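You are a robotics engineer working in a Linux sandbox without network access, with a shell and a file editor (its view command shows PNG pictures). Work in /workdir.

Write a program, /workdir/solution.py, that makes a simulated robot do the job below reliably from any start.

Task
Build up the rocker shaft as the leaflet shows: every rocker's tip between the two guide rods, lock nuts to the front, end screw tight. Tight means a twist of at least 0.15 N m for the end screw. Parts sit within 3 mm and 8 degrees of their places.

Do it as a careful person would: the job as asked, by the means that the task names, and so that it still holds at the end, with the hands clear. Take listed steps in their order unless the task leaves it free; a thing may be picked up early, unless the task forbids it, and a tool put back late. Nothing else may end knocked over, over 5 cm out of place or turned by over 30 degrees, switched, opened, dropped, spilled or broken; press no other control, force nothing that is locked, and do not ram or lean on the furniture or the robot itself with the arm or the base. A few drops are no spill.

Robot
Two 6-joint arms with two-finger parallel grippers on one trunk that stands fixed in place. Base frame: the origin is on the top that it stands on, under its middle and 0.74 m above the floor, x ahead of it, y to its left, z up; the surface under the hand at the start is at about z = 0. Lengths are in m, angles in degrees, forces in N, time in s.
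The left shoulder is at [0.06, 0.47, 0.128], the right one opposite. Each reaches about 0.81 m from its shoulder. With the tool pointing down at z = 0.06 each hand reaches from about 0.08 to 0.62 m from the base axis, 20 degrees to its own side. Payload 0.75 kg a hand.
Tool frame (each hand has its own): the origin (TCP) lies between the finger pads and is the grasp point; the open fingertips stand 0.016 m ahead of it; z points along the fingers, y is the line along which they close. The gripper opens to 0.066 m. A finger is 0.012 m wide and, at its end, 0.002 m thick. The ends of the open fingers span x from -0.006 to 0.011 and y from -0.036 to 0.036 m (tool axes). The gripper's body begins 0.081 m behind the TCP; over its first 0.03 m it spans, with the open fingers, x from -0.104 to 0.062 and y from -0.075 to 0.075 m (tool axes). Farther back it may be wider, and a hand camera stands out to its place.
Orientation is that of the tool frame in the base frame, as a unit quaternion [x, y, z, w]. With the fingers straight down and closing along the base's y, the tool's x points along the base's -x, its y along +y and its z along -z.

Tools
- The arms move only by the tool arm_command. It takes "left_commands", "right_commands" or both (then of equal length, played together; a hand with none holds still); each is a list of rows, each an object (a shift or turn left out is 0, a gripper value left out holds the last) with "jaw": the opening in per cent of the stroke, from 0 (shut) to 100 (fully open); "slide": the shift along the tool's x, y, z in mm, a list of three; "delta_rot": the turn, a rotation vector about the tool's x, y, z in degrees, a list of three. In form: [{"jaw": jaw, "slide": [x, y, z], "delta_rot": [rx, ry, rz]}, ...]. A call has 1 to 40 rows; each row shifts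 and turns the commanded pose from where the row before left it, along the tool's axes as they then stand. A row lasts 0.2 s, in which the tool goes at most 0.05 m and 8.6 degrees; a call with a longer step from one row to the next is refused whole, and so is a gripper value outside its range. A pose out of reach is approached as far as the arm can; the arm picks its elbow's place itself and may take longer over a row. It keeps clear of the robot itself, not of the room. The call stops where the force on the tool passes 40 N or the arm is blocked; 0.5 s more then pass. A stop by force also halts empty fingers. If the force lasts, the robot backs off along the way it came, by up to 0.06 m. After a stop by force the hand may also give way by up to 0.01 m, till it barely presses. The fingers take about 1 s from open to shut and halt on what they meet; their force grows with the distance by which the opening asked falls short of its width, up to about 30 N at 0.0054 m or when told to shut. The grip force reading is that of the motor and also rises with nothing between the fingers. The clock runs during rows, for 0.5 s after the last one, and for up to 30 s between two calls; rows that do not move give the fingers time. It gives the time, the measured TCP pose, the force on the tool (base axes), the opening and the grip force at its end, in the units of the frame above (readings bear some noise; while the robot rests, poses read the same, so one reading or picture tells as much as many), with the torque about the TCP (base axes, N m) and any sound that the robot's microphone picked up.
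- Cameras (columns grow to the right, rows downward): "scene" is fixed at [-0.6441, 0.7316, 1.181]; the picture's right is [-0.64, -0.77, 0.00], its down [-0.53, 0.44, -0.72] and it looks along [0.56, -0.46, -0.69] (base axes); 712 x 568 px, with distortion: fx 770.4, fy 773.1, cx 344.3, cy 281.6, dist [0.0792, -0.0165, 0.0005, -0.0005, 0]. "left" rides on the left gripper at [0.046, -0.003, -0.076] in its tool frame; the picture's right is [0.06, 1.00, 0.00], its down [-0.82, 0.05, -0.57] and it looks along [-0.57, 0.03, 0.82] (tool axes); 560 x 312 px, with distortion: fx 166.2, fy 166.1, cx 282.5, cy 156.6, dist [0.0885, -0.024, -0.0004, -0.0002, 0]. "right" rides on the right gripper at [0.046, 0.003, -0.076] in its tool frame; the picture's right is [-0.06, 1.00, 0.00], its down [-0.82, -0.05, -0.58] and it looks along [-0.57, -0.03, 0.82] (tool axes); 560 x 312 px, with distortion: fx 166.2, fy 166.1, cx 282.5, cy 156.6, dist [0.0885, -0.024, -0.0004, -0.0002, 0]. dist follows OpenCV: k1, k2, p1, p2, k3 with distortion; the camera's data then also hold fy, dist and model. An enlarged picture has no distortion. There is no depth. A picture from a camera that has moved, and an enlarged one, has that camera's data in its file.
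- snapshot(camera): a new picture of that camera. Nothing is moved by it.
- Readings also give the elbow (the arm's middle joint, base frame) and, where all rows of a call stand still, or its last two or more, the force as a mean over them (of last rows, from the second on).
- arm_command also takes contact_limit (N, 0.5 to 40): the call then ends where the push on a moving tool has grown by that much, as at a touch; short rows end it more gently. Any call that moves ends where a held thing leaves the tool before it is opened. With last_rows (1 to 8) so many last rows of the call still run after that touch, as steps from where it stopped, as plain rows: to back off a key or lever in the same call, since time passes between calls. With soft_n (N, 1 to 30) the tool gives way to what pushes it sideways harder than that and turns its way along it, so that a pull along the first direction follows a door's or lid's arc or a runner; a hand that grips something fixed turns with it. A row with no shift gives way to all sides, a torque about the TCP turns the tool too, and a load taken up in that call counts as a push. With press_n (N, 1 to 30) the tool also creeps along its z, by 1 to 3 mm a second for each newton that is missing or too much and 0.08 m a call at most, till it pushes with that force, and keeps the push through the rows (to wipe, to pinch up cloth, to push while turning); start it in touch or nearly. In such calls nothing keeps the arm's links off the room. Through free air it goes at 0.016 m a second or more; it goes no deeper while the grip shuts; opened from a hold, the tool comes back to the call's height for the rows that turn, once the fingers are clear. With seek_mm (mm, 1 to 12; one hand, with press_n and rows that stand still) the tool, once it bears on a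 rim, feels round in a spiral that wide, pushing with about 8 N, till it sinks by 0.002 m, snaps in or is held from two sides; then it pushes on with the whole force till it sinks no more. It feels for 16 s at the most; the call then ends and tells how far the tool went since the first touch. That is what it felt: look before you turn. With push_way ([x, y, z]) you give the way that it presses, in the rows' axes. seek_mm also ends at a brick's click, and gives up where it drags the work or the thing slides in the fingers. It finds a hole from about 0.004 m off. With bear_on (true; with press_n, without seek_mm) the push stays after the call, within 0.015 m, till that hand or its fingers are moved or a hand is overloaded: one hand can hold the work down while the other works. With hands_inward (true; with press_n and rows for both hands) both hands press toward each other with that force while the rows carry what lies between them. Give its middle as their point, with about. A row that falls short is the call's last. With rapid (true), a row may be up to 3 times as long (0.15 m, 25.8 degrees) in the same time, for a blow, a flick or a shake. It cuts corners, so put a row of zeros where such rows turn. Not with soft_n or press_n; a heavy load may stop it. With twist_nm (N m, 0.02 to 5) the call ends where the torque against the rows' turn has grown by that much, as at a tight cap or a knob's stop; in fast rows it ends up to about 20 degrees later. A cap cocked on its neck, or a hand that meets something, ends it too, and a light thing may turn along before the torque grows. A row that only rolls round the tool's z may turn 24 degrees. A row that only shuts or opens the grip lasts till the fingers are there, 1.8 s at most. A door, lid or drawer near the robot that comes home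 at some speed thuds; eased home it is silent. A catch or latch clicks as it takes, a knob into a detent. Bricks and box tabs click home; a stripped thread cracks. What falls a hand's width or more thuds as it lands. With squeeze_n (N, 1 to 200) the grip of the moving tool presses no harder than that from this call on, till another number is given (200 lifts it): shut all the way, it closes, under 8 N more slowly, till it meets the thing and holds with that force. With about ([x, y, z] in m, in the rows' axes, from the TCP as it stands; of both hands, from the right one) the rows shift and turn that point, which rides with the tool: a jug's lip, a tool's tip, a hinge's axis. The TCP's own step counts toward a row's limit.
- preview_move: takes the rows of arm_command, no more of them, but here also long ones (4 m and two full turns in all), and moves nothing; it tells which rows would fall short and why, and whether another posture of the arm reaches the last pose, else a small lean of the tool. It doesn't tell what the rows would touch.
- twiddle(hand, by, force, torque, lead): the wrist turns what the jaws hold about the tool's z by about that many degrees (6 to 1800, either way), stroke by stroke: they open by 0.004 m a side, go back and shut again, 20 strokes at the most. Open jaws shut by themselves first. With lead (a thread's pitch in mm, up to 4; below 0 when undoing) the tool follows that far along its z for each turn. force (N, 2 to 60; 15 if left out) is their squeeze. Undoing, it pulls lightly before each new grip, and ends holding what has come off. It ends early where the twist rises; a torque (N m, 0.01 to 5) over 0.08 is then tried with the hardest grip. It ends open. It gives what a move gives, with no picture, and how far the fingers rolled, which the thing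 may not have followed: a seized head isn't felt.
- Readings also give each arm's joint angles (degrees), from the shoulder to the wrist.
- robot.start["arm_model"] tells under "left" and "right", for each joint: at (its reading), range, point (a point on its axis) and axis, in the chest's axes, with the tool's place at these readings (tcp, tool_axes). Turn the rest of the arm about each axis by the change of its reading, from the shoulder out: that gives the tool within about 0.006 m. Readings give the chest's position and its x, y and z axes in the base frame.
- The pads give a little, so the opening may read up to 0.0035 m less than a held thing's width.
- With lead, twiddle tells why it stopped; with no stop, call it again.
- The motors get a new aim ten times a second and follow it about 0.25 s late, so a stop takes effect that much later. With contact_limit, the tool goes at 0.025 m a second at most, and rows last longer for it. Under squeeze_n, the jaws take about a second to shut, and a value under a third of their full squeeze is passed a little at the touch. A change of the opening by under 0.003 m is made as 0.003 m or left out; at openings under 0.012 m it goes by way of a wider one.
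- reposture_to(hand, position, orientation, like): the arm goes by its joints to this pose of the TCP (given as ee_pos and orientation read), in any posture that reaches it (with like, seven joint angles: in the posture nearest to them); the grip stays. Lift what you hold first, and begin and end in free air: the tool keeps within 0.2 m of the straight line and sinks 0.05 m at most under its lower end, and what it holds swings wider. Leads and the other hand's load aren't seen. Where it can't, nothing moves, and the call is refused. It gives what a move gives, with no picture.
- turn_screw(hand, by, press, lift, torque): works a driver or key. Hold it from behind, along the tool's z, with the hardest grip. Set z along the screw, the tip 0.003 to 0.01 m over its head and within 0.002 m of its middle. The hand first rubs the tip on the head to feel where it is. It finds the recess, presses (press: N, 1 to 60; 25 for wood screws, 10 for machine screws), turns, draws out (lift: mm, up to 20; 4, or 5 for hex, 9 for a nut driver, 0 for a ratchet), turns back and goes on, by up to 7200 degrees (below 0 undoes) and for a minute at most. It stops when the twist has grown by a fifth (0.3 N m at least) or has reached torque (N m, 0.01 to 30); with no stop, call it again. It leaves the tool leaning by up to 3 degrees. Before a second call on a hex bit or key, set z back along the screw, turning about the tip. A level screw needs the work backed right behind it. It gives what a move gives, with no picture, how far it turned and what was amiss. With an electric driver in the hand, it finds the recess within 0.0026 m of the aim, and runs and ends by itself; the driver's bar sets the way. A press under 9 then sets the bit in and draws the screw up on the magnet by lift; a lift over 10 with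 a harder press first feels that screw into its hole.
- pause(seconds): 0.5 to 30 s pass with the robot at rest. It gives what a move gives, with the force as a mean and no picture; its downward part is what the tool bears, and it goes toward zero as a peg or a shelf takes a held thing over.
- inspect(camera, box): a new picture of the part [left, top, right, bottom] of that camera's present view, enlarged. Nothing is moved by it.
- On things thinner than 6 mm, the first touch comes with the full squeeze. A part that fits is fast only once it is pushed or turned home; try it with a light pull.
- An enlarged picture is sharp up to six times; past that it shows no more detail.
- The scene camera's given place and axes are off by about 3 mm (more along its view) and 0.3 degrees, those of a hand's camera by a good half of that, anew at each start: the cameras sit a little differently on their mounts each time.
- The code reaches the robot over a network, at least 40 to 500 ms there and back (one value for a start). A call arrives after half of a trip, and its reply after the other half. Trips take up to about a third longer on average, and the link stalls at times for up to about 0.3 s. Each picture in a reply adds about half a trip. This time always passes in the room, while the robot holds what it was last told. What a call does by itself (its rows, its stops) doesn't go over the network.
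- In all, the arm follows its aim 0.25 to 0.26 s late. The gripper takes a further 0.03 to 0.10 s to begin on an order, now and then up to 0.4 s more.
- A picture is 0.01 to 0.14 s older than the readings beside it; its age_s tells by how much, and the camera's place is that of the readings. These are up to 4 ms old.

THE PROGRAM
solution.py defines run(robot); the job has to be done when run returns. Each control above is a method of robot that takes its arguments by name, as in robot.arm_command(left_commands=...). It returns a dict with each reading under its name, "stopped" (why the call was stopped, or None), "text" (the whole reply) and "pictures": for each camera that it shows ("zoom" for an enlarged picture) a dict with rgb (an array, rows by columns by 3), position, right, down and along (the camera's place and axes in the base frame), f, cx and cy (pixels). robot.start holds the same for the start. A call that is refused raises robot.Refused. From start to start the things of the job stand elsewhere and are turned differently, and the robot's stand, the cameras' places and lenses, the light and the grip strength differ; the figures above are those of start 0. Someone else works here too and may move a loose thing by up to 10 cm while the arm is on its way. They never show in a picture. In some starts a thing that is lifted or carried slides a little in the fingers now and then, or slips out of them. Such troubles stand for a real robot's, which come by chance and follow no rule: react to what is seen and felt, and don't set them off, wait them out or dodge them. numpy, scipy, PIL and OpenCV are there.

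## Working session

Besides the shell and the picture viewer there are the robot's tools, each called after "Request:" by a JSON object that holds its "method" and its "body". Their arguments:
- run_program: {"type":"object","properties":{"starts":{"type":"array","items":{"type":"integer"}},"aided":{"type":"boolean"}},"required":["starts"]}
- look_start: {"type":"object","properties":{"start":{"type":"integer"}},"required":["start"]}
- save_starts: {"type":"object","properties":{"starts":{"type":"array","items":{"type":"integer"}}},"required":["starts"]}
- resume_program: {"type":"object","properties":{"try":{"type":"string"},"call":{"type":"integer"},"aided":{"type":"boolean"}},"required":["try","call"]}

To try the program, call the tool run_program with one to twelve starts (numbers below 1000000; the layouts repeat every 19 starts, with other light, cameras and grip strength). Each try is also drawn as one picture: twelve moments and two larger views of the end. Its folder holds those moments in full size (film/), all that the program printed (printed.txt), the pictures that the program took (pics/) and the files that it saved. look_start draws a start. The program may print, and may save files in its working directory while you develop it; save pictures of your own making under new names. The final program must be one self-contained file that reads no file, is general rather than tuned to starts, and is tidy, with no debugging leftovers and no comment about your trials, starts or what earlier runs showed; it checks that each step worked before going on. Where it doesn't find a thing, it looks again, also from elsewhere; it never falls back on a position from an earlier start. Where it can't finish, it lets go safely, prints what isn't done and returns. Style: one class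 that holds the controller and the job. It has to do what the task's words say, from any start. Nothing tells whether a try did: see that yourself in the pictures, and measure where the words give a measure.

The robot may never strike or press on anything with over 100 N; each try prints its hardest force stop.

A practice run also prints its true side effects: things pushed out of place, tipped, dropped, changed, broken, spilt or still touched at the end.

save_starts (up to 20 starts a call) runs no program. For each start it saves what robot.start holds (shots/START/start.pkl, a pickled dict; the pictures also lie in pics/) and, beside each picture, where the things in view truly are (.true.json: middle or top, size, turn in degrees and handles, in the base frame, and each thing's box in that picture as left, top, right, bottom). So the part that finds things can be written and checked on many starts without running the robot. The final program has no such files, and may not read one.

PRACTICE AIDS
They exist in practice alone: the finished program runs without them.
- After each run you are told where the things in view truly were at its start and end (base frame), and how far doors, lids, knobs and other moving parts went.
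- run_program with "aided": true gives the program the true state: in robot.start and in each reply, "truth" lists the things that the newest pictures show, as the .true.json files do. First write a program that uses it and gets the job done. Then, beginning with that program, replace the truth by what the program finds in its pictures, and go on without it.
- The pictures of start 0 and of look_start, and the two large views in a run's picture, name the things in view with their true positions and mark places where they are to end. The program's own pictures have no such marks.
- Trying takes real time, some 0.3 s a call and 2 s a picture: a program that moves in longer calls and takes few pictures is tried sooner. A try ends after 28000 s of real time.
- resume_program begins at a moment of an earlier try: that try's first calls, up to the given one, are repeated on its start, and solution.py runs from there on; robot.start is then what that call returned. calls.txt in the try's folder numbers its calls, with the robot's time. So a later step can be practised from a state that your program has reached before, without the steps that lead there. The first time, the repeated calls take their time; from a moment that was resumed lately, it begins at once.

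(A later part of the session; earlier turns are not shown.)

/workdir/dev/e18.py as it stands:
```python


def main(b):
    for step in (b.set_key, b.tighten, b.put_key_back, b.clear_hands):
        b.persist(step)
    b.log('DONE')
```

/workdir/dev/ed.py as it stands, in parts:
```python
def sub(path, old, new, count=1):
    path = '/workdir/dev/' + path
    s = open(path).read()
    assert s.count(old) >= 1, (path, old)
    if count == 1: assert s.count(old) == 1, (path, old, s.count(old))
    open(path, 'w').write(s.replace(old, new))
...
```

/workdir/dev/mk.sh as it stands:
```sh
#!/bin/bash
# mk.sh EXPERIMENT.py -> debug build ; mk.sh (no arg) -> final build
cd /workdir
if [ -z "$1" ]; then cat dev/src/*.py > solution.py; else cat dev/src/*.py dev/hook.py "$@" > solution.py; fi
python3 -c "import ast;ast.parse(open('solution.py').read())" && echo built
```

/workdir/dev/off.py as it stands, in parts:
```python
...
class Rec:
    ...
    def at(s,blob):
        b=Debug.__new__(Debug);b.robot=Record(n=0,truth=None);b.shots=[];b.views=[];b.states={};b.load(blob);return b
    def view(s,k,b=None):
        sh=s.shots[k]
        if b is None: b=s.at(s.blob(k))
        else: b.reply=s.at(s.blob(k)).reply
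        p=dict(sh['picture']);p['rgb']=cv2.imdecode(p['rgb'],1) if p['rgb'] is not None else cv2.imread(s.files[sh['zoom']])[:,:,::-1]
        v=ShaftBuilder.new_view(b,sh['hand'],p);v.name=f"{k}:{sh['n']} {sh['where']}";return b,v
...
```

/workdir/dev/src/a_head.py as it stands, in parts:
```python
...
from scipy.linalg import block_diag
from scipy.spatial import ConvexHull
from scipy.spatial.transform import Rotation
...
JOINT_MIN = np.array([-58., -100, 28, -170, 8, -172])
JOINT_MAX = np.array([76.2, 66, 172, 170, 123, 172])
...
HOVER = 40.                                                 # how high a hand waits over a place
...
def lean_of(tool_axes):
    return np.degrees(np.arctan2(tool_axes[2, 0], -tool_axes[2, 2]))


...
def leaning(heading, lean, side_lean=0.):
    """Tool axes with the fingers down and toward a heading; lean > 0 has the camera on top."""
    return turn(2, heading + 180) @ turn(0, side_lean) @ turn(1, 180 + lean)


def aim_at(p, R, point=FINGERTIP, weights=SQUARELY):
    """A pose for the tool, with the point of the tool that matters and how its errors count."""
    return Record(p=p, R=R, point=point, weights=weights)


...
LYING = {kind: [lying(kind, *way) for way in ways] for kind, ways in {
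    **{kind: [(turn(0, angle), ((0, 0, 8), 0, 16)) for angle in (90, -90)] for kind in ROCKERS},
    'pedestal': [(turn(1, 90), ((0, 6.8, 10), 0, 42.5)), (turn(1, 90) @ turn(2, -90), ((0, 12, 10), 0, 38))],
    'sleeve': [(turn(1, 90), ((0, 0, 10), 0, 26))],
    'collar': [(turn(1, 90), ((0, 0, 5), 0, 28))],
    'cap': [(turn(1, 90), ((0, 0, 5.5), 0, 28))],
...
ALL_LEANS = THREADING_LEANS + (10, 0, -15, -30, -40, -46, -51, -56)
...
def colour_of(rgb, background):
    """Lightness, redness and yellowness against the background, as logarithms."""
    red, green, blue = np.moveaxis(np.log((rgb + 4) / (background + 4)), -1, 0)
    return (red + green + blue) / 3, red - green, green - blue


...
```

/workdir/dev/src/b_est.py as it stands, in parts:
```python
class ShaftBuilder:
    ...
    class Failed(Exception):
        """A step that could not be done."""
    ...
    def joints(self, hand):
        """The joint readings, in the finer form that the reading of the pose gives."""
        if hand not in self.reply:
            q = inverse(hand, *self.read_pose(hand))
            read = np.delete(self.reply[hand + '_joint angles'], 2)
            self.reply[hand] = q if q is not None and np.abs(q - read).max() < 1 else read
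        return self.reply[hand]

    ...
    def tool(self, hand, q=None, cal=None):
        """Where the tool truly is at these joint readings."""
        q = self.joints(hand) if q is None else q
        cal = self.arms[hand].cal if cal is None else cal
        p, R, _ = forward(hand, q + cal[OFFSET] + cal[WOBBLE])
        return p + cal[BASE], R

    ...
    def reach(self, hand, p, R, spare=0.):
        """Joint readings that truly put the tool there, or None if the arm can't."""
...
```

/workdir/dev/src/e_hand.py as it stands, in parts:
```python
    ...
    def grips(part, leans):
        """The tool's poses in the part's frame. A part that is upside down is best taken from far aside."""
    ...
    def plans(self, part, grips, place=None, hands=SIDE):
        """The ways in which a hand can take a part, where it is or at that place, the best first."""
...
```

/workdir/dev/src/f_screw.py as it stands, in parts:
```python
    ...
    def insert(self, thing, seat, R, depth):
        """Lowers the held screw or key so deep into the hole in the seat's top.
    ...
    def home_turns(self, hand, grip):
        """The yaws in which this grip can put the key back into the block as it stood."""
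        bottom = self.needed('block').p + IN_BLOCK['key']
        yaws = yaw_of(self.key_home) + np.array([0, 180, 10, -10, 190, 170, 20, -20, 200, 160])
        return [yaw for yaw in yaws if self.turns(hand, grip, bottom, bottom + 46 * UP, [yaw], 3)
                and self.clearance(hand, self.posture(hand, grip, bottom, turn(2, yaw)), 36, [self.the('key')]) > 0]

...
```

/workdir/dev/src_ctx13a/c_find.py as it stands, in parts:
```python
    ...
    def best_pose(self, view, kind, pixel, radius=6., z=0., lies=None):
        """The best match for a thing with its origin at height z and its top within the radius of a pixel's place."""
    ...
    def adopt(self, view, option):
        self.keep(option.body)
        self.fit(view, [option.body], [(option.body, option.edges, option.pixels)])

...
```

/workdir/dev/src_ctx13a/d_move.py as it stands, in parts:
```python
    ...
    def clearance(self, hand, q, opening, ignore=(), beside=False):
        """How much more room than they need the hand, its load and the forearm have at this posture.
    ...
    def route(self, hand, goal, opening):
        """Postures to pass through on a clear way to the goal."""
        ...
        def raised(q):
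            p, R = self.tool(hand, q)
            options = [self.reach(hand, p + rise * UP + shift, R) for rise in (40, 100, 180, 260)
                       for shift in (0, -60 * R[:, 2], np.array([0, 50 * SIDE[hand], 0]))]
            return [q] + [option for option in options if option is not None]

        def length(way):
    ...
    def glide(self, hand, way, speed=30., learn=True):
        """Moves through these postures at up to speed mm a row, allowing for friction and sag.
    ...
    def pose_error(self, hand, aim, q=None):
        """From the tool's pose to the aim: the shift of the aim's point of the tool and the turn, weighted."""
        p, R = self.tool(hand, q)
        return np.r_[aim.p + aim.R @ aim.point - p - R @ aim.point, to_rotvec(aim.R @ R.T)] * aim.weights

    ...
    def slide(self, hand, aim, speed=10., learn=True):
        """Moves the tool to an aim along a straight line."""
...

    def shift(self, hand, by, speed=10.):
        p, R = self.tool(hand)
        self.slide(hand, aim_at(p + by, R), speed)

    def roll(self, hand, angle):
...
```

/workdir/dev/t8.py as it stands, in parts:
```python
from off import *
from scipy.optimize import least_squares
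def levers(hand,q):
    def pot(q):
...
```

```bash
cd /workdir/dev; cat > /tmp/e.py <<'E'
import sys; sys.path.insert(0,'/workdir/dev')
from ed import *
sub('src/a_head.py','from scipy.spatial import ConvexHull','from scipy.optimize import least_squares\nfrom scipy.spatial import ConvexHull')
sub('src/d_move.py','''        p, R = self.tool(hand)
        self.slide(hand, aim_at(p + by, R), speed)
''','''        """Moves the fingertips along a straight line; the hand keeps its axes as far as the joints allow."""
        count = int(np.linalg.norm(by) / 45) + 1
        if not self.glide(hand, [self.shifted(hand, self.joints(hand), by * (k + 1) / count) for k in range(count)], speed):
            raise self.Failed('the arm was stopped')
''')
sub('src/d_move.py','''    def shift(self, hand, by''','''    def shifted(self, hand, q, by):
        """The posture with the fingertips shifted from where they are at q; at a joint's end the hand leans."""
        p, R = self.tool(hand, q)
        exact, aim = self.reach(hand, p + by, R, -0.8), aim_at(p + by, R, weights=np.repeat([1, 0.3], 3))
        if exact is not None:
            return exact
        return least_squares(lambda angles: self.pose_error(hand, aim, angles), np.clip(q, JOINT_MIN, JOINT_MAX),
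                             bounds=(JOINT_MIN, JOINT_MAX)).x

    def shift(self, hand, by''')
sub('src/d_move.py','''            return [q] + [option for option in options if option is not None]
''','''            return [q, self.shifted(hand, q, -HOVER * R[:, 2])] + [option for option in options if option is not None]
''')
sub('src/d_move.py','''        if not self.glide(hand, [self.shifted(hand, self.joints(hand), by * (k + 1) / count) for k in range(count)], speed):
''','''        way = [self.shifted(hand, self.joints(hand), by * (k + 1) / count) for k in range(count)]
        if not self.glide(hand, way, speed):
''')
E
python3 /tmp/e.py; cat > /tmp/t.py <<'E'
import sys; sys.path.insert(0,'/workdir/dev')
from off import *
r=Rec('045_start117'); b=r.at(r.states[857]); h='right'
q=b.joints(h); p,R=b.tool(h); print(q,b.clearance(h,q,36))
for d in (10,20,40):
    t0=time.time(); s=b.shifted(h,q,-d*R[:,2]); print(s,b.pose_error(h,aim_at(p-d*R[:,2],R,weights=np.ones(6)),s),b.clearance(h,s,36),time.time()-t0)
t0=time.time(); print(b.route(h,b.reach(h,np.array([220.,-360,340]),leaning(90,22)),36),time.time()-t0)
r=Rec('044_start117'); b,v=r.view(5); g=np.argwhere(colour_of(v.rgb,np.median(v.rgb,(0,1)))[1]<-0.3).mean(0)[::-1]
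l=LYING['key'][2]; best=b.best_pose(v,'key',g,14,l.height,l); b.adopt(v,best); key=best.body
for pl in b.plans(key,b.grips(key,ALL_LEANS)): print(pl.hand,'%.1f lean %.0f'%(pl.cost,lean_of(pl.grip.R)),pl.grip.R[2,2].round(2),b.home_turns(pl.hand,pl.grip))
E
python3 /tmp/t.py
```

```text
[  68.29    3.51  158.41 -113.42   55.55  162.59] -0.08308203069150011
[  70.87    1.55  159.26 -110.06   55.94  160.96] [ 0.  0.  0.  0. -0.  0.] 4.26453505422861 0.003135204315185547
[  73.6    -0.43  160.01 -106.52   56.48  159.2 ] [ 0. -0. -0. -0.  0. -0.] 8.612152139149082 0.0026149749755859375
[  76.2    -8.59  162.28 -101.48   52.54  152.82] [-0.14  0.04  0.   -0.73 -2.83 -2.46] 16.970743772637917 0.024471759796142578
[array([  76.2 ,   -8.59,  162.28, -101.48,   52.54,  152.82]), array([ 34.97, -24.04, 106.09, -50.64,  90.5 , 134.12]), array([ 12.13, -32.34, 100.65,  22.07, 106.7 , 110.83])] 2.7366535663604736
[0 t=1369 v0] NEW key [ 216.06 -167.92    3.19] 96 LYING 67
right 1.6 lean 97 0.12 []
right 1.8 lean 91 0.02 []
right 2.7 lean 103 0.22 []
right 2.9 lean 85 -0.09 []
right 3.0 lean -97 0.12 [np.float64(101.17625905637827), np.float64(111.17625905637827), np.float64(91.17625905637827), np.float64(-58.82374094362173), np.float64(121.17625905637827)]
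right 4.4 lean -82 -0.14 [np.float64(101.17625905637827), np.float64(-68.82374094362173), np.float64(111.17625905637827), np.float64(91.17625905637827), np.float64(-58.82374094362173), np.float64(121.17625905637827), np.float64(81.17625905637827)]
right 4.5 lean 108 0.31 []
right 5.6 lean 77 -0.22 []
right 6.2 lean -107 0.29 []
right 9.5 lean -113 0.39 []
right 10.7 lean 67 -0.39 [np.float64(-78.82374094362173), np.float64(101.17625905637827), np.float64(-68.82374094362173), np.float64(-88.82374094362173), np.float64(111.17625905637827), np.float64(91.17625905637827), np.float64(-58.82374094362173), np.float64(121.17625905637827), np.float64(81.17625905637827)]
right 10.8 lean 52 -0.62 [np.float64(-78.82374094362173), np.float64(101.17625905637827), np.float64(-68.82374094362173), np.float64(-88.82374094362173), np.float64(111.17625905637827), np.float64(91.17625905637827), np.float64(-58.82374094362173), np.float64(-98.82374094362173), np.float64(121.17625905637827), np.float64(81.17625905637827)]
right 12.8 lean -118 0.47 []
right 16.3 lean -123 0.54 []
```

```bash
cd /workdir; dev/mk.sh dev/resume.txt dev/e18.py
```

```text
built
```

Request:
{"method": "resume_program", "body": {"try": "042_start117", "call": 770, "aided": true}}

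```text
start 117: the program ran to its end; ended at 1758 s after 235 calls; force stops 0; side effects: none; picture: runs/046_start117/film.png
truly, at the start (base frame, m): thrust collar middle [0.213, -0.132, 0.005], turned -77.0 degrees; exhaust rocker middle [0.091, 0.326, 0.008], turned -54.0 degrees; shaft pedestal middle [0.08, -0.073, 0.01], turned -89.0 degrees; intake rocker middle [0.053, 0.108, 0.008], turned -84.0 degrees; spacer sleeve middle [0.014, -0.163, 0.01], turned -68.0 degrees; intake rocker middle [0.332, 0.072, 0.008], turned -76.0 degrees; shaft pedestal middle [0.326, -0.069, 0.01], turned -62.0 degrees; exhaust rocker middle [0.196, 0.32, 0.008], turned -75.0 degrees; spacer sleeve middle [0.315, -0.163, 0.01], turned -90.0 degrees; exhaust rocker middle [0.356, 0.264, 0.008], turned -112.0 degrees; shaft pedestal middle [0.392, -0.12, 0.01], turned -93.0 degrees; intake rocker middle [0.177, 0.208, 0.008], turned -72.0 degrees; thrust collar middle [0.209, -0.066, 0.005], turned -57.0 degrees; shaft end cap middle [0.164, -0.262, 0.006], turned -107.0 degrees; end screw middle [0.246, -0.285, 0.031], turned -79.0 degrees; hex key middle [0.314, -0.271, 0.048], turned -79.0 degrees
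truly, at the end (base frame, m): thrust collar middle [0.2, 0.055, 0.041], turned 148.0 degrees; exhaust rocker middle [0.199, 0.049, 0.198], turned -89.0 degrees; shaft pedestal middle [0.207, 0.055, 0.216], turned -90.0 degrees; intake rocker middle [0.199, 0.049, 0.234], turned -91.0 degrees; spacer sleeve middle [0.2, 0.055, 0.18], turned -142.0 degrees; intake rocker middle [0.199, 0.049, 0.09], turned -88.0 degrees; shaft pedestal middle [0.207, 0.055, 0.072], turned -92.0 degrees; exhaust rocker middle [0.199, 0.049, 0.162], turned -86.0 degrees; spacer sleeve middle [0.2, 0.055, 0.108], turned 153.0 degrees; exhaust rocker middle [0.199, 0.049, 0.054], turned -85.0 degrees; shaft pedestal middle [0.207, 0.055, 0.144], turned -92.0 degrees; intake rocker middle [0.199, 0.049, 0.126], turned -87.0 degrees; thrust collar middle [0.2, 0.055, 0.247], turned -140.0 degrees; shaft end cap middle [0.2, 0.055, 0.259], turned 103.0 degrees; end screw middle [0.2, 0.055, 0.26], turned 103.0 degrees; hex key middle [0.315, -0.273, 0.048], turned -77.0 degrees
 agree 1.00   jig [201.19  56.7 ]
[995 t=1741 v63]  jaws 0 F=[0.6, 0.7, 2.6] T=[0.14, 0.09, 0.07] w=15.5 g=7.2
[996 t=1742 v63]  nudge z 25.5 err [ 0.32 -1.26 -0.39  0.2   0.37  0.23] F=[0.4, 2.8, 3.1] T=[-0.02, 0.0, -0.13] w=15.5 g=6.7
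[997 t=1744 v63]  nudge z 19.0 err [ 1.25  2.    0.68  1.4  -0.36  0.07] F=[0.7, 2.8, 2.5] T=[-0.1, 0.0, -0.13] w=15.5 g=6.4
[998 t=1745 v63]  nudge z 12.5 err [ 0.25  0.79 -0.89  0.78 -0.63 -0.54] F=[1.0, 1.8, 2.5] T=[-0.16, 0.04, -0.1] w=15.5 g=7.1
[999 t=1747 v63]  nudge z 6.0 err [-0.29  0.11 -1.51  0.24 -0.   -0.71] F=[2.4, 2.8, 2.8] T=[-0.23, 0.03, 0.01] w=15.5 g=6.8
[1000 t=1748 v63]  jaws 36 F=[3.7, 4.3, 1.2] T=[-0.15, 0.11, -0.03] w=35.7 g=0.0
[1002 t=1750 v64]  track key ok p [ 313.14 -271.04    5.31] axis [-0.08  0.95] yaw -78.1 agree 0.93   jig [201.19  56.7 ]
[1002 t=1750 v64]  track block ok p [ 313.4  -271.04    0.02] axis [-0.01 -0.  ] yaw -79.8 agree 1.00   jig [201.19  56.7 ]
[1002 t=1750 v64] MARK clear_hands 
[1005 t=1758 v64] DONE
```

```bash
cd /workdir/dev; cp -r src src_ctx14a; wc -l src/*; cat mk.sh; ls ../runs | tail -5; awk 'length>120{print FILENAME": "FNR}' src/*.py
```

```text
   428 src/a_head.py
   352 src/b_est.py
   374 src/c_find.py
   229 src/d_move.py
   553 src/e_hand.py
   313 src/f_screw.py
    80 src/g_job.py
  2329 total
#!/bin/bash
# mk.sh EXPERIMENT.py -> debug build ; mk.sh (no arg) -> final build
cd /workdir
if [ -z "$1" ]; then cat dev/src/*.py > solution.py; else cat dev/src/*.py dev/hook.py "$@" > solution.py; fi
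python3 -c "import ast;ast.parse(open('solution.py').read())" && echo built
042_start123
043_start117
044_start117
045_start117
046_start117
```

```bash
cd /workdir/dev; cat src/a_head.py src/g_job.py
```

```text
"""Builds up the rocker shaft on its jig.

Lengths are in mm and angles in degrees, in the base frame unless a name says otherwise.
The arms' readings are several degrees off, so a Kalman filter keeps each arm's calibration
together with the poses of the jig and the parts, and corrects all of them from the edges
seen in every hand picture.
"""
from contextlib import suppress
from itertools import combinations, islice, product
from types import SimpleNamespace as Record

import cv2
import numpy as np
from scipy.linalg import block_diag
from scipy.optimize import least_squares
from scipy.spatial import ConvexHull
from scipy.spatial.transform import Rotation

# The leaflet's order, from the foot of the shaft upward.
ORDER = ['collar', 'exhaust', 'pedestal', 'intake', 'sleeve', 'intake', 'pedestal', 'exhaust',
         'sleeve', 'exhaust', 'pedestal', 'intake', 'collar', 'cap']
ROCKERS = ('exhaust', 'intake')
ROUND = ('collar', 'sleeve', 'cap', 'screw')
UP = np.array([0., 0., 1.])
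TABLE = np.array([[-200., -520.], [600., 520.]])            # where things are looked for
ON_TABLE = [10, 10, 0.05, 0.02, 0.02, 15]                   # doubt about a thing that stands there
IN_HAND = [2, 1, 2, 2, 4, 2]                                # and about one just taken, in tool axes
SLIP = [0.15, 0.05, 0.15, 0.5, 0.8, 0.3]                    # how far it may move there unseen
PLAIN_MATCH, FALLEN_MATCH, SURE_MATCH = 0.55, 0.62, 0.66    # scores to know a thing again, after a fall, and anew
BELIEVABLE = 3.                                             # standard deviations that a picture may correct an arm
SURVEY_LINES = (220, 110, 330, 170)                         # x of the lines from which the hands look
TILES = [(188, 100, 378, 206), (110, 5, 300, 111), (265, 5, 455, 111)]  # what the open fingers leave free

# Arm: a shoulder, an elbow and a spherical wrist. SIDE is the sign of a shoulder's y.
SIDE = {'left': 1, 'right': -1}
OTHER = {'left': 'right', 'right': 'left'}
SHOULDER = np.array([60., 470., 128.])
UPPER_ARM, ARM_KINK = np.hypot(300, 60), np.degrees(np.arctan2(60, 300))
FOREARM, WRIST_TO_TCP = 300., 199.74
TOOL_AXES = np.array([[0., 0, 1], [0, 1, 0], [-1, 0, 0]])
JOINT_MIN = np.array([-58., -100, 28, -170, 8, -172])
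JOINT_MAX = np.array([76.2, 66, 172, 170, 123, 172])
GUARD_RADIUS, GUARD_TOP = 112., 94.                         # the robot keeps a hand so far from its arm's foot
SAG = np.array([0, 0.13, 0.115, 0.45, 0.38, 0])             # how far a joint gives to its load
PLAY = np.array([0.3, 0.07, 0.2, 0.12, 0.15, 0.25])         # friction's dead band, each way
PLAY_BY_LOAD = np.array([0, 0.075, 0.07, 0, 0, 0])
STEP_SCATTER = np.array([0.08, 0.08, 0.1, 0.2, 0.18, 0.2])  # of a joint's step, from stick-slip
STROKE = 66.
LIGHT_GRIP = 5.                                             # N; lets a part find its own way
STROKE_ANGLE = 160.                                         # of one twirl of the screw
HOVER = 40.                                                 # how high a hand waits over a place
SQUARELY = np.array([1, 1, 1, 1, 1, 0.5])                   # weights of a pose's error in mm and degrees
CENTRED = np.array([1, 1, 0.3, 0.5, 0.5, 0.3])
FINGERTIP = np.array([2.6, 0., 16.3])                       # middle of the tips, tool axes
TIP_CORNER = np.array([7.8, 0., 16.5])                      # and their corner on the camera's side
THREADED = 224.                                             # as low as a hand can hold a part on the shaft
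SHORT_FALL = 60.                                            # a part may slide so far down the shaft by itself
LIFT_TOP, LIFT_BACK = 197., 35.                             # where the other hand takes over, and its way in
TIGHT = 0.6                                                 # N m at the wrist, 0.15 of which is its friction
DETOUR = 12.                                                # the cost of setting a part down for a better grip
AWKWARD = 19.                                               # at this cost a part is rather drawn nearer first
ATTEMPTS = 7

# An arm's calibration, and how little is known of it at first.
OFFSET, BASE, MOUNT_TURN, MOUNT_SHIFT, WOBBLE = (slice(0, 6), slice(6, 9), slice(9, 12),
                                                 slice(12, 15), slice(15, 21))
WOBBLE_SIGMA = np.array([0.05, 0.07, 0.07, 0.15, 0.15, 0.15])
ARM_SIGMA = np.r_[1, 1, 1, 2.5, 2.5, 2.5, [7] * 3, [0.25] * 3, [1.2] * 3, WOBBLE_SIGMA]


def turn(axis, angle):
    """Rotation about the x, y or z axis (0, 1, 2)."""
    c, s = np.cos(np.radians(angle)), np.sin(np.radians(angle))
    i, j = (axis + 1) % 3, (axis + 2) % 3
    matrix = np.eye(3)
    matrix[i, i], matrix[i, j], matrix[j, i], matrix[j, j] = c, -s, s, c
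    return matrix


def from_rotvec(vector):
    return cv2.Rodrigues(np.radians(vector))[0]


def to_rotvec(matrix):
    return Rotation.from_matrix(matrix).as_rotvec(degrees=True)


def yaw_of(matrix):
    return np.degrees(np.arctan2(matrix[1, 0], matrix[0, 0]))


def lean_of(tool_axes):
    return np.degrees(np.arctan2(tool_axes[2, 0], -tool_axes[2, 2]))


def wrap(angle):
    return (angle + 180) % 360 - 180


def cost_of(option):
    return option.cost


def score_of(option):
    return option.score


def leaning(heading, lean, side_lean=0.):
    """Tool axes with the fingers down and toward a heading; lean > 0 has the camera on top."""
    return turn(2, heading + 180) @ turn(0, side_lean) @ turn(1, 180 + lean)


def aim_at(p, R, point=FINGERTIP, weights=SQUARELY):
    """A pose for the tool, with the point of the tool that matters and how its errors count."""
    return Record(p=p, R=R, point=point, weights=weights)


def forward(hand, q):
    """TCP, tool axes and elbow of the nominal arm."""
    sign = -SIDE[hand]
    swing = turn(2, sign * q[0])
    elbow = SHOULDER * [1, -sign, 1] + (swing @ turn(1, q[1] + ARM_KINK))[:, 2] * UPPER_ARM
    forearm = swing @ turn(1, q[1] + q[2] - 90)
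    wrist = forearm @ turn(0, sign * q[3]) @ turn(1, q[4]) @ turn(0, sign * q[5])
    return elbow + forearm[:, 0] * FOREARM + wrist[:, 0] * WRIST_TO_TCP, wrist @ TOOL_AXES, elbow


def inverse(hand, p, R):
    """Joint angles of the nominal arm, or None beyond its reach."""
    sign = -SIDE[hand]
    wrist = p - R[:, 2] * WRIST_TO_TCP - SHOULDER * [1, -sign, 1]
    out, span = np.hypot(*wrist[:2]), np.linalg.norm(wrist)
    if not 60 < span < UPPER_ARM + FOREARM:
        return None
    shoulder = np.arccos((UPPER_ARM ** 2 + span ** 2 - FOREARM ** 2) / (2 * UPPER_ARM * span))
    elbow = np.arccos((UPPER_ARM ** 2 + FOREARM ** 2 - span ** 2) / (2 * UPPER_ARM * FOREARM))
    swing = np.degrees(np.arctan2(wrist[1], wrist[0]))
    q2 = np.degrees(np.arctan2(out, wrist[2]) - shoulder) - ARM_KINK
    q3 = 180 - np.degrees(elbow) + ARM_KINK
    M = (turn(2, swing) @ turn(1, q2 + q3 - 90)).T @ R @ TOOL_AXES.T
    q4, q5, q6 = np.degrees([np.arctan2(M[1, 0], -M[2, 0]), np.arccos(np.clip(M[0, 0], -1, 1)),
                             np.arctan2(M[0, 1], M[0, 2])])
    return np.array([sign * swing, q2, q3, sign * q4, q5, sign * q6])


def gravity_load(hand, q):
    """The weight's torque on each joint, in a unit that SAG and PLAY_BY_LOAD go by."""
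    def energy(angles):
        p, R, elbow = forward(hand, angles)
        return 0.8 * elbow[2] + 1.6 * p[2] - (0.6 * WRIST_TO_TCP + 100) * R[2, 2]

    return (np.array([energy(q + step) for step in 0.01 * np.eye(6)]) - energy(q)) / np.radians(1)


# Shapes, made of convex solids.

def circle(radius, x=0., y=0., corners=24):
    angles = np.arange(corners) * 2 * np.pi / corners
    return np.c_[np.cos(angles), np.sin(angles)] * radius * (1 + 3.3 / corners ** 2) + [x, y]


def polygon(width, corners, first=0.):
    """A regular outline, so wide across its flats, with its first corner at that angle."""
    angles = np.radians(first + np.arange(corners) * 360 / corners)
    return np.c_[np.cos(angles), np.sin(angles)] * width / 2 / np.cos(np.pi / corners)


def rectangle(x0, x1, y0, y1):
    return np.array([(x0, y0), (x1, y0), (x1, y1), (x0, y1)], float)


def mirrored(half):
    return np.array(half + [(x, -y) for x, y in half[::-1]], float)


def level(outline, z):
    return np.c_[outline, np.full(len(outline), float(z))]


def hull(*layers, bore=0., plain=True):
    """The solid round these points; plain: its outline shows plainly in pictures."""
    points = np.concatenate(layers).astype(float)
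    mesh = ConvexHull(points)
    pairs = np.array([(face, other) for face, others in enumerate(mesh.neighbors) for other in others
                      if face < other and mesh.equations[face, :3] @ mesh.equations[other, :3] < 0.99999])
    ends = points[[np.intersect1d(*mesh.simplices[pair]) for pair in pairs]]
    low, high = points.min(0), points.max(0)
    return Record(corners=points[mesh.vertices], planes=np.unique(mesh.equations.round(6), axis=0),
                  ends=ends, faces=mesh.equations[pairs], middle=points.mean(0), low=low, high=high,
                  size=np.linalg.norm(points - points.mean(0), axis=1).max(), bore=bore, plain=plain)


def prism(outline, bottom, top, **options):
    return hull(level(outline, bottom), level(outline, top), **options)


def shape(height, solids, rims=(), fine_rims=()):
    """rims are (radius, z) of circles about the z axis; the fine ones show only from close by."""
    return Record(height=height, solids=solids, rims=list(rims), fine_rims=list(fine_rims),
                  corners=np.concatenate([solid.corners for solid in solids]))


def bored(outline, height, *extras):
    return shape(height, [prism(outline, 0.3, height - 0.3, bore=BORE), *extras], [(BORE, height - CHAMFER)],
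                 [(BORE + CHAMFER, height), (BORE, CHAMFER)])


BORE, CHAMFER = 9.15, 1.4
SHAFT_TOP, SEAT = 257.6, 36.
CAP_SEAT, CAP_TOP, SCREW_DROPPED = 253.6, 264.6, 272.1
SCREW_HEAD, SCREW_LENGTH, SCREW_PITCH = 8., 18., 1.25
IN_BLOCK = {'screw': np.array([0., -70., 36.]), 'key': np.array([0., 0., 6.])}
HANDLE = np.array([0., 0., 76.])                            # the middle of the key's T-handle
LEAFLET = np.array([(-210., -97, 0), (210, -97, 0), (210, 38, 265), (-210, 38, 265)])
LEAFLET_BLANK = list(product((0.04, 0.26, 0.52, 0.62, 0.95), (0.08, 0.24, 0.45, 0.75)))     # shares of its sides
LEAFLET_PANEL = list(product((0.73, 0.8, 0.86), (0.09, 0.25)))
ROCKER = bored(mirrored([(44.5, 2), (40, 6), (3.6, 15.25), (-3, 15.25), (-28.5, 7.6), (-33.2, 3)]), 16,
               prism(rectangle(-29, -20, -17, 15), 3, 13, plain=False))
SHAPES = {
    'exhaust': ROCKER,
    'intake': ROCKER,
    'pedestal': bored(mirrored([(28, 19), (4, 19), (-9.3, 11.1), (-12.6, 7.25), (-14.3, 2.5)])[:, ::-1], 20),
    'sleeve': bored(circle(12.9), 20),
    'collar': bored(circle(13.95), 10),
    'cap': shape(11, [prism(circle(13.95), 0.5, 10.5, bore=4.3)], [(4.3, 10.2)]),
    'screw': shape(SCREW_HEAD, [prism(circle(6.5), 0, 7.6), prism(circle(4), -17.4, 0)]),
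    'key': shape(84, [prism(polygon(6, 6), 0, 55), hull(level(circle(4.5), 55), level(circle(6.3), 68)),
                      hull(*[np.roll(level(polygon(width, 8, 22.5), x), 1, 1) + HANDLE
                             for width, x in ((9, -32), (16, -27.5), (16, 27.5), (9, 32))])]),
    # The block's origin lies under the key's hole.
    'block': shape(36, [prism(rectangle(-30, 30, -95, 25), 0, 35.5)], [], [(4.75, 36)]),
    # The leaflet's stand has a margin all round, as only the scene camera measures it.
    'leaflet': shape(275, [hull(level(rectangle(-230, 230, -110, 110), 0), level(rectangle(-230, 230, 28, 55), 275))]),
    # The jig's x points from the shaft to the fence; the rods stand at -y.
    'jig': shape(SHAFT_TOP, [
        hull(level(circle(9), SEAT), level(circle(9), SHAFT_TOP - 1.5), level(circle(7.5), SHAFT_TOP), bore=4.),
        prism(rectangle(-54, 54, -68.9, 68.9), 0, 10),
        prism(rectangle(-20, 29, -20, 20), 10, SEAT, plain=False),
        hull(level(rectangle(29.2, 37.2, -20, 20), 10), level(rectangle(29.2, 37.2, -20, 20), 230.5),
             level(rectangle(33, 37.2, -20, 20), 237.5)),
        *[hull(level(circle(2.9, x, -35.9, 12), 10), level(circle(2.9, x, -35.9, 12), 237.5), [(x, -35.9, 240.5)])
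          for x in (-13.5, 13.5)],
        *[prism(circle(4.6, x, y, 12), 10, 14) for x in (-44.3, 44.3) for y in (-59.4, 59.4)]],
        [(4., SHAFT_TOP - 0.8)], [(7.5, SHAFT_TOP)]),
    'trunk': shape(700, [prism(circle(52), 0, 72), prism(rectangle(-45, 40, -40, 40), 72, 135),
                         hull(level(circle(30), 100), level(circle(30, -160), 560)),
                         *[prism(circle(105, 60, y, 8), 0, 30) for y in (-470, 470)],
                         *[prism(circle(70, 60, y, 8), 30, 130) for y in (-470, 470)]]),
}
TINTS = {'exhaust': 'red', 'intake': 'yellow', 'collar': 'yellow', 'sleeve': 'dark', 'screw': 'dark',
         'pedestal': 'grey', 'cap': 'grey', 'key': 'green'}

# Ways to grip a part: the point between the fingertips, the hand's heading, the width, a cost
# and, for the key, a lean to the side.
FLANK = 15                                                  # the slant of a rocker's sides
ROCKER_GRIPS = [((-back, back * sign, 8), ahead + skew * sign, width, cost) for ahead in (0, 180) for sign in (1, -1)
                for skew, back, width, cost in ((0, 0, 30.5, 0), (FLANK, 0, 31, 2), (30, 1, 36, 6), (45, 2, 46, 24))
                if skew or sign > 0]
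GRIPS = {
    'exhaust': ROCKER_GRIPS,
    'intake': ROCKER_GRIPS,
    'key': [(HANDLE + 4 * leaning(heading, 0, side)[:, 2] + 16 * bool(side) * turn(2, heading)[:, 0],
             heading, 22.6 if side else 16, 8 * bool(side), side) for heading in (0, 180) for side in (0, 45, -45)],
    'pedestal': [((0, 6.8, 10), heading, 42.5, 0) for heading in (0, 180)]
                + [((0, 14, 10), heading, 38, 1) for heading in (90, 270)]
                + [((5.4 * sign, 8, 10), ahead - 34 * sign, 48, 3) for ahead in (0, 180) for sign in (1, -1)],
    **{kind: [((0, 0, z), heading, width, 0) for heading in range(0, 360, 15)]
       for kind, z, width in (('collar', 4, 28), ('cap', 4.5, 28), ('sleeve', 10, 26), ('screw', 4.5, 13))},
}


def lying(kind, R, *grips):
    """A way to lie after a fall: turned by R, with grips (point, heading, width) that work from both ends."""
    return Record(R=R, height=-(SHAPES[kind].corners @ R[2]).min(),
                  grips=[(R @ point - 4 * UP, heading + ahead, width, 0)
                         for point, heading, width in grips for ahead in (0, 180)])


STANDING = {kind: Record(R=np.eye(3), height=0., grips=grips) for kind, grips in GRIPS.items()}
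LYING = {kind: [lying(kind, *way) for way in ways] for kind, ways in {
    **{kind: [(turn(0, angle), ((0, 0, 8), 0, 16)) for angle in (90, -90)] for kind in ROCKERS},
    'pedestal': [(turn(1, 90), ((0, 6.8, 10), 0, 42.5)), (turn(1, 90) @ turn(2, -90), ((0, 12, 10), 0, 38))],
    'sleeve': [(turn(1, 90), ((0, 0, 10), 0, 26))],
    'collar': [(turn(1, 90), ((0, 0, 5), 0, 28))],
    'cap': [(turn(1, 90), ((0, 0, 5.5), 0, 28))],
    'screw': [(turn(1, angle), ((0, 0, 4.5), 0, 13)) for angle in (80, 180)],
    'key': [(turn(1, angle) @ turn(2, 90), ((0, 0, 38), 0, 6), *[(HANDLE + [x, 0, 0], 90, 16) for x in (-19, 19)])
            for angle in (86, 180)] + [(turn(1, 67), (HANDLE, 0, 16))],
}.items()}
THREADING_LEANS = (30, 36, 24, 18, 41)                      # the camera then looks down the bore
ALL_LEANS = THREADING_LEANS + (10, 0, -15, -30, -40, -46, -51, -56)

# The finger on the tool's +y side when the jaws are shut, and the boxes that hold the rest of a hand.
FINGER = hull([(-2.6, 0, 16.5), (7.8, 0, 16.5), (-2.6, 1.6, 16.5), (7.8, 1.6, 16.5),
               (-27, 7, -56), (28, 5, -50), (-27, 24, -56), (29, 24, -48),
               (-20, 7, -81), (20, 7, -81), (-20, 26, -81), (20, 26, -81)])
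PALM = [((-32, 35), (-75, 75), (-111, -81)), ((35, 62), (-16, 16), (-111, -81)),
        ((-104, -45), (-30, 30), (-125, -92)), ((-75, -32), (-30, 30), (-150, -81))]
SHAPES['finger'] = shape(0, [FINGER])
SHAPES['palm'] = shape(0, [prism(rectangle(*x, *y), *z) for x, y, z in PALM]
                       + [prism(circle(45, corners=8), -240, -111)])


def along_segments(ends, lengths, spacing):
    """Points spread evenly over line segments, and the segment that each lies on."""
    total = np.cumsum(lengths)
    count = max(8, int(total[-1] / spacing))
    places = (np.arange(count) + 0.5) * total[-1] / count
    index = np.searchsorted(total, places)
    back = (total[index] - places) / lengths[index]
    return ends[index, 1] + back[:, None] * (ends[index, 0] - ends[index, 1]), index


def wire(solid, spacing):
    """Points along a solid's edges."""
    lengths = np.linalg.norm(solid.ends[:, 1] - solid.ends[:, 0], axis=1)
    return np.r_[solid.corners, along_segments(solid.ends, lengths, spacing)[0]]


def box_points(x, y, z):
    return np.array(list(product(*(np.linspace(a, b, int((b - a) / 14) + 2) for a, b in (x, y, z)))))


FINGER_POINTS = wire(FINGER, 9)
PALM_POINTS = np.concatenate([box_points(*box) for box in PALM])


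def hand_points(opening):
    """Points all over a hand, in tool axes."""
    finger = FINGER_POINTS + [0, opening / 2, 0]
    return np.concatenate([finger, finger * [1, -1, 1], PALM_POINTS])


def shape_edges(form, eye, spacing, fine):
    """Points, tangents and loop numbers of the edges that a shape shows to an eye.

    spacing is an angle in radians. Seen from the eye, a tangent has the material on its left.
    """
    points, tangents = [], []
    for solid in form.solids:
        facing = solid.faces @ np.r_[eye, 1] > 0
        ends = solid.ends[facing[:, 0] != facing[:, 1]]
        if solid.plain and len(ends):
            rays = (ends - eye) / np.linalg.norm(ends - eye, axis=2, keepdims=True)
            sweep = np.cross(rays[:, 0], rays[:, 1])
            sides = (ends[:, 1] - ends[:, 0]) * np.sign(sweep @ (eye - solid.middle))[:, None]
            spots, index = along_segments(ends, np.linalg.norm(sweep, axis=1) + 1e-9, spacing)
            points.append(spots)
            tangents.append(sides[index] / (np.linalg.norm(sides[index], axis=1, keepdims=True) + 1e-9))
    for radius, z in form.rims + (form.fine_rims if fine else []):
        ring = circle(1, corners=max(12, int(2 * np.pi * radius / spacing / np.linalg.norm(eye - z * UP))))
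        ring /= ring[0, 0]
        points.append(level(ring * radius, z))
        tangents.append(level(ring[:, ::-1] * [1, -1], 0))
    loops = np.repeat(np.arange(len(points)), [len(loop) for loop in points])
    return np.concatenate(points), np.concatenate(tangents), loops


def blocks_view(solid, eye, points, margin):
    """Which points lie behind a solid grown by the margin, all in the solid's frame."""
    rays = points - eye
    toward = solid.middle - eye
    if (np.linalg.norm(np.cross(rays, toward), axis=1) / np.linalg.norm(rays, axis=1)).min() > solid.size + margin:
        return np.zeros(len(points), bool)
    rate = rays @ solid.planes[:, :3].T
    cross = (margin - solid.planes @ np.r_[eye, 1]) / np.where(np.abs(rate) < 1e-9, 1e-9, rate)
    enter = np.where(rate < 0, cross, 0).max(1)
    hidden = enter < np.where(rate >= 0, cross, 1).min(1, initial=1)
    if solid.bore:
        ends = (solid.high[2] - 1.2, solid.low[2] + 1.2)
        shares = [np.clip((z - eye[2]) / np.where(rays[:, 2] == 0, 1e-9, rays[:, 2]), 0, 1) for z in ends]
        radii = [np.linalg.norm(eye[:2] + rays[:, :2] * share[:, None], axis=1) for share in shares]
        hidden &= np.maximum(*radii) > solid.bore - margin
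    return hidden


# Pictures.

def sample(image, pixels):
    pixels = pixels.astype(np.float32)
    flat = pixels.reshape(-1, pixels.shape[-2], 2)
    values = cv2.remap(image, flat[..., 0], flat[..., 1], cv2.INTER_LINEAR, borderMode=cv2.BORDER_REPLICATE)
    return values.reshape(pixels.shape[:-1] + image.shape[2:])


def colour_of(rgb, background):
    """Lightness, redness and yellowness against the background, as logarithms."""
    red, green, blue = np.moveaxis(np.log((rgb + 4) / (background + 4)), -1, 0)
    return (red + green + blue) / 3, red - green, green - blue


def tint_of(rgb, background):
    light, red, yellow = colour_of(rgb, background)
    tests = {'green': red < -0.3, 'red': (red > 0.3) & (red > yellow + 0.15), 'yellow': yellow > 0.33,
             'dark': light < -0.3, 'grey': red + yellow > 0.07}
    return np.select(list(tests.values()), list(tests), '')


def edge_field(image, blur):
    """The structure tensor of a picture, in a form from which edge_strength reads."""
    smooth = cv2.GaussianBlur(image, (0, 0), blur)
    gx, gy = (cv2.Sobel(smooth, cv2.CV_32F, *order, scale=blur / 8) for order in ((1, 0), (0, 1)))
    return np.dstack([(gx * gx - gy * gy).sum(2), 2 * (gx * gy).sum(2)])


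def edge_strength(field, pixels, normals):
    """0 to 1: how plainly an edge with that normal runs through each pixel."""
    tensor = sample(field, pixels)
    nx, ny = normals[..., 0], normals[..., 1]
    across = np.maximum(tensor[..., 0] * (nx * nx - ny * ny) + tensor[..., 1] * 2 * nx * ny, 0)
    return across / (across + 0.3 ** 2)


def measure_edges(image, pixels, normals, reach):
    """Offset along each normal to the plainest edge near by, and that edge's weight."""
    offsets = np.arange(-reach - 1.5, reach + 1.6, 0.5)
    line = pixels[:, None] + offsets[:, None] * normals[:, None]
    along = normals[:, None, ::-1] * [1.2, -1.2]
    profile = sum(sample(image, line + k * along) for k in (-1, 0, 1)) / 3
    slope, offsets = np.linalg.norm(profile[:, 4:] - profile[:, :-4], axis=2), offsets[2:-2]
    peak = (slope[:, 1:-1] >= slope[:, :-2]) & (slope[:, 1:-1] >= slope[:, 2:])
    best = np.argmax(peak * slope[:, 1:-1] * np.exp(-(offsets[1:-1] / reach) ** 2), 1) + 1
    rows = np.arange(len(best))
    before, at, after = (slope[rows, best + k] for k in (-1, 0, 1))
    fraction = np.clip(0.5 * (before - after) / np.minimum(before - 2 * at + after, -1e-6), -1, 1)
    return offsets[best] + 0.5 * fraction, peak[rows, best - 1] * at ** 2 / (at ** 2 + 0.5 ** 2)



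    # The job.

    def get_bearings(self):
        """Finds the furnishings and the jig, with each hand in turn, and then the parts."""
        self.find_leaflet()
        for hand in SIDE:
            self.take_turn(hand)
            self.find_jig(hand)
        with suppress(self.Failed):                         # a hidden part may show later on
            self.search('a part', lambda: not self.missing())

    def still_holds(self, hand):
        """Tightens a hand's grip; if the fingers meet nothing, notes that their load has fallen."""
        thing = self.held(hand)
        if thing:
            self.set_jaws(hand, 0, squeeze_n=200)
            if self.opening(hand) > 2:
                self.doubt(thing, IN_HAND)
                return True
            self.fallen.add(thing.kind)
            if not self.dropped_in(thing):
                self.lose(thing)
        return False

    def recover(self):
        """After a mishap: finds out what the fingers still hold and lifts that off the shaft.

        A thing that can't be made out in the fingers is set down, to be found and taken anew.
        """
        for hand in filter(self.still_holds, SIDE):
            thing = self.held(hand)
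            p = self.pose(thing)[0]
            if np.linalg.norm((p - self.jig.p)[:2]) < 15 and p[2] < SHAFT_TOP + HOVER:
                with suppress(self.Failed):
                    self.shift(hand, (SHAFT_TOP + HOVER - p[2]) * UP, 5)
            if self.still_holds(hand) and not self.sees(self.close_up(hand, thing), thing):
                self.put_down(thing)

    def persist(self, step, *arguments):
        """Does a step of the job, setting out anew after a mishap."""
        for tries_left in range(ATTEMPTS)[::-1]:
            try:
                return step(*arguments)
            except (self.Failed, self.robot.Refused) as mishap:
                with suppress(self.Failed, self.robot.Refused):
                    self.recover()
                if not tries_left:
                    raise
                print('Trying again:', mishap)

    def clear_hands(self):
        """Sets down what a hand still holds and takes both hands away from the work."""
        for hand in SIDE:
            if self.held(hand):
                self.put_away(self.held(hand))
            self.park(hand)

    def build(self):
        steps = [('finding the jig and the parts', self.get_bearings)]
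        for number, kind in enumerate(ORDER, 1):
            steps += [(f'part {number} ({kind})', self.mount, number), (f'the check of part {number}', self.check_seat)]
        steps += [('the end screw', self.set_screw), ('running the screw down', self.run_screw_down),
                  ('setting the key', self.set_key), ('tightening', self.tighten),
                  ('putting the key back', self.put_key_back)]
        try:
            while steps:
                self.persist(*steps[0][1:])
                steps.pop(0)
            print('The rocker shaft is built up and its end screw is tight.')
        except (self.Failed, self.robot.Refused) as mishap:
            print(f'Stopped: {mishap}. Not done: {", ".join(name for name, *_ in steps)}.')
        try:
            self.persist(self.clear_hands)
        except (self.Failed, self.robot.Refused) as mishap:
            print(f'The hands are not clear: {mishap}.')


def run(robot):
    ShaftBuilder(robot).build()
```

```bash
cd /workdir/dev; ./mk.sh dev/e15.py; cat e15.py; timeout 300 python3 mock.py 10 13 2>&1 | tail -6; cat sum.sh
```

```text
built


def main(b):
    b.build()
  File "sol", line 1724, in pick
  File "sol", line 1672, in see_held
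  File "sol", line 1649, in follow_slip
  File "sol", line 686, in edges
AttributeError: 'NoneType' object has no attribute 'hand'
   t 695 calls 268 pics 129 get_bearings:53/1 mount:615/12 check_seat:4/0
#!/bin/bash
# sum.sh RUN [starts] : the mishaps of a run
r=$1; shift
for d in /workdir/runs/${r}_start*; do s=${d##*start}; if [ -n "$1" ] && [[ ! " $* " =~ " $s " ]]; then continue; fi
echo "=== $s"; grep -E "MISHAP|RAKE|LOSE|Stopped|Traceback|Error|arm_command\]|reposture_to\]|built up|not clear|PUT DOWN" $d/printed.txt | sed -e "s/approached as far as the arm can//; s/'//g; s/Not done: \([^,]*\),.*/ND \1/" | cut -c1-170 | awk '{k=$0; gsub(/[0-9.-]+/,"",k); if (seen[k]++<2) print}' ; done
```

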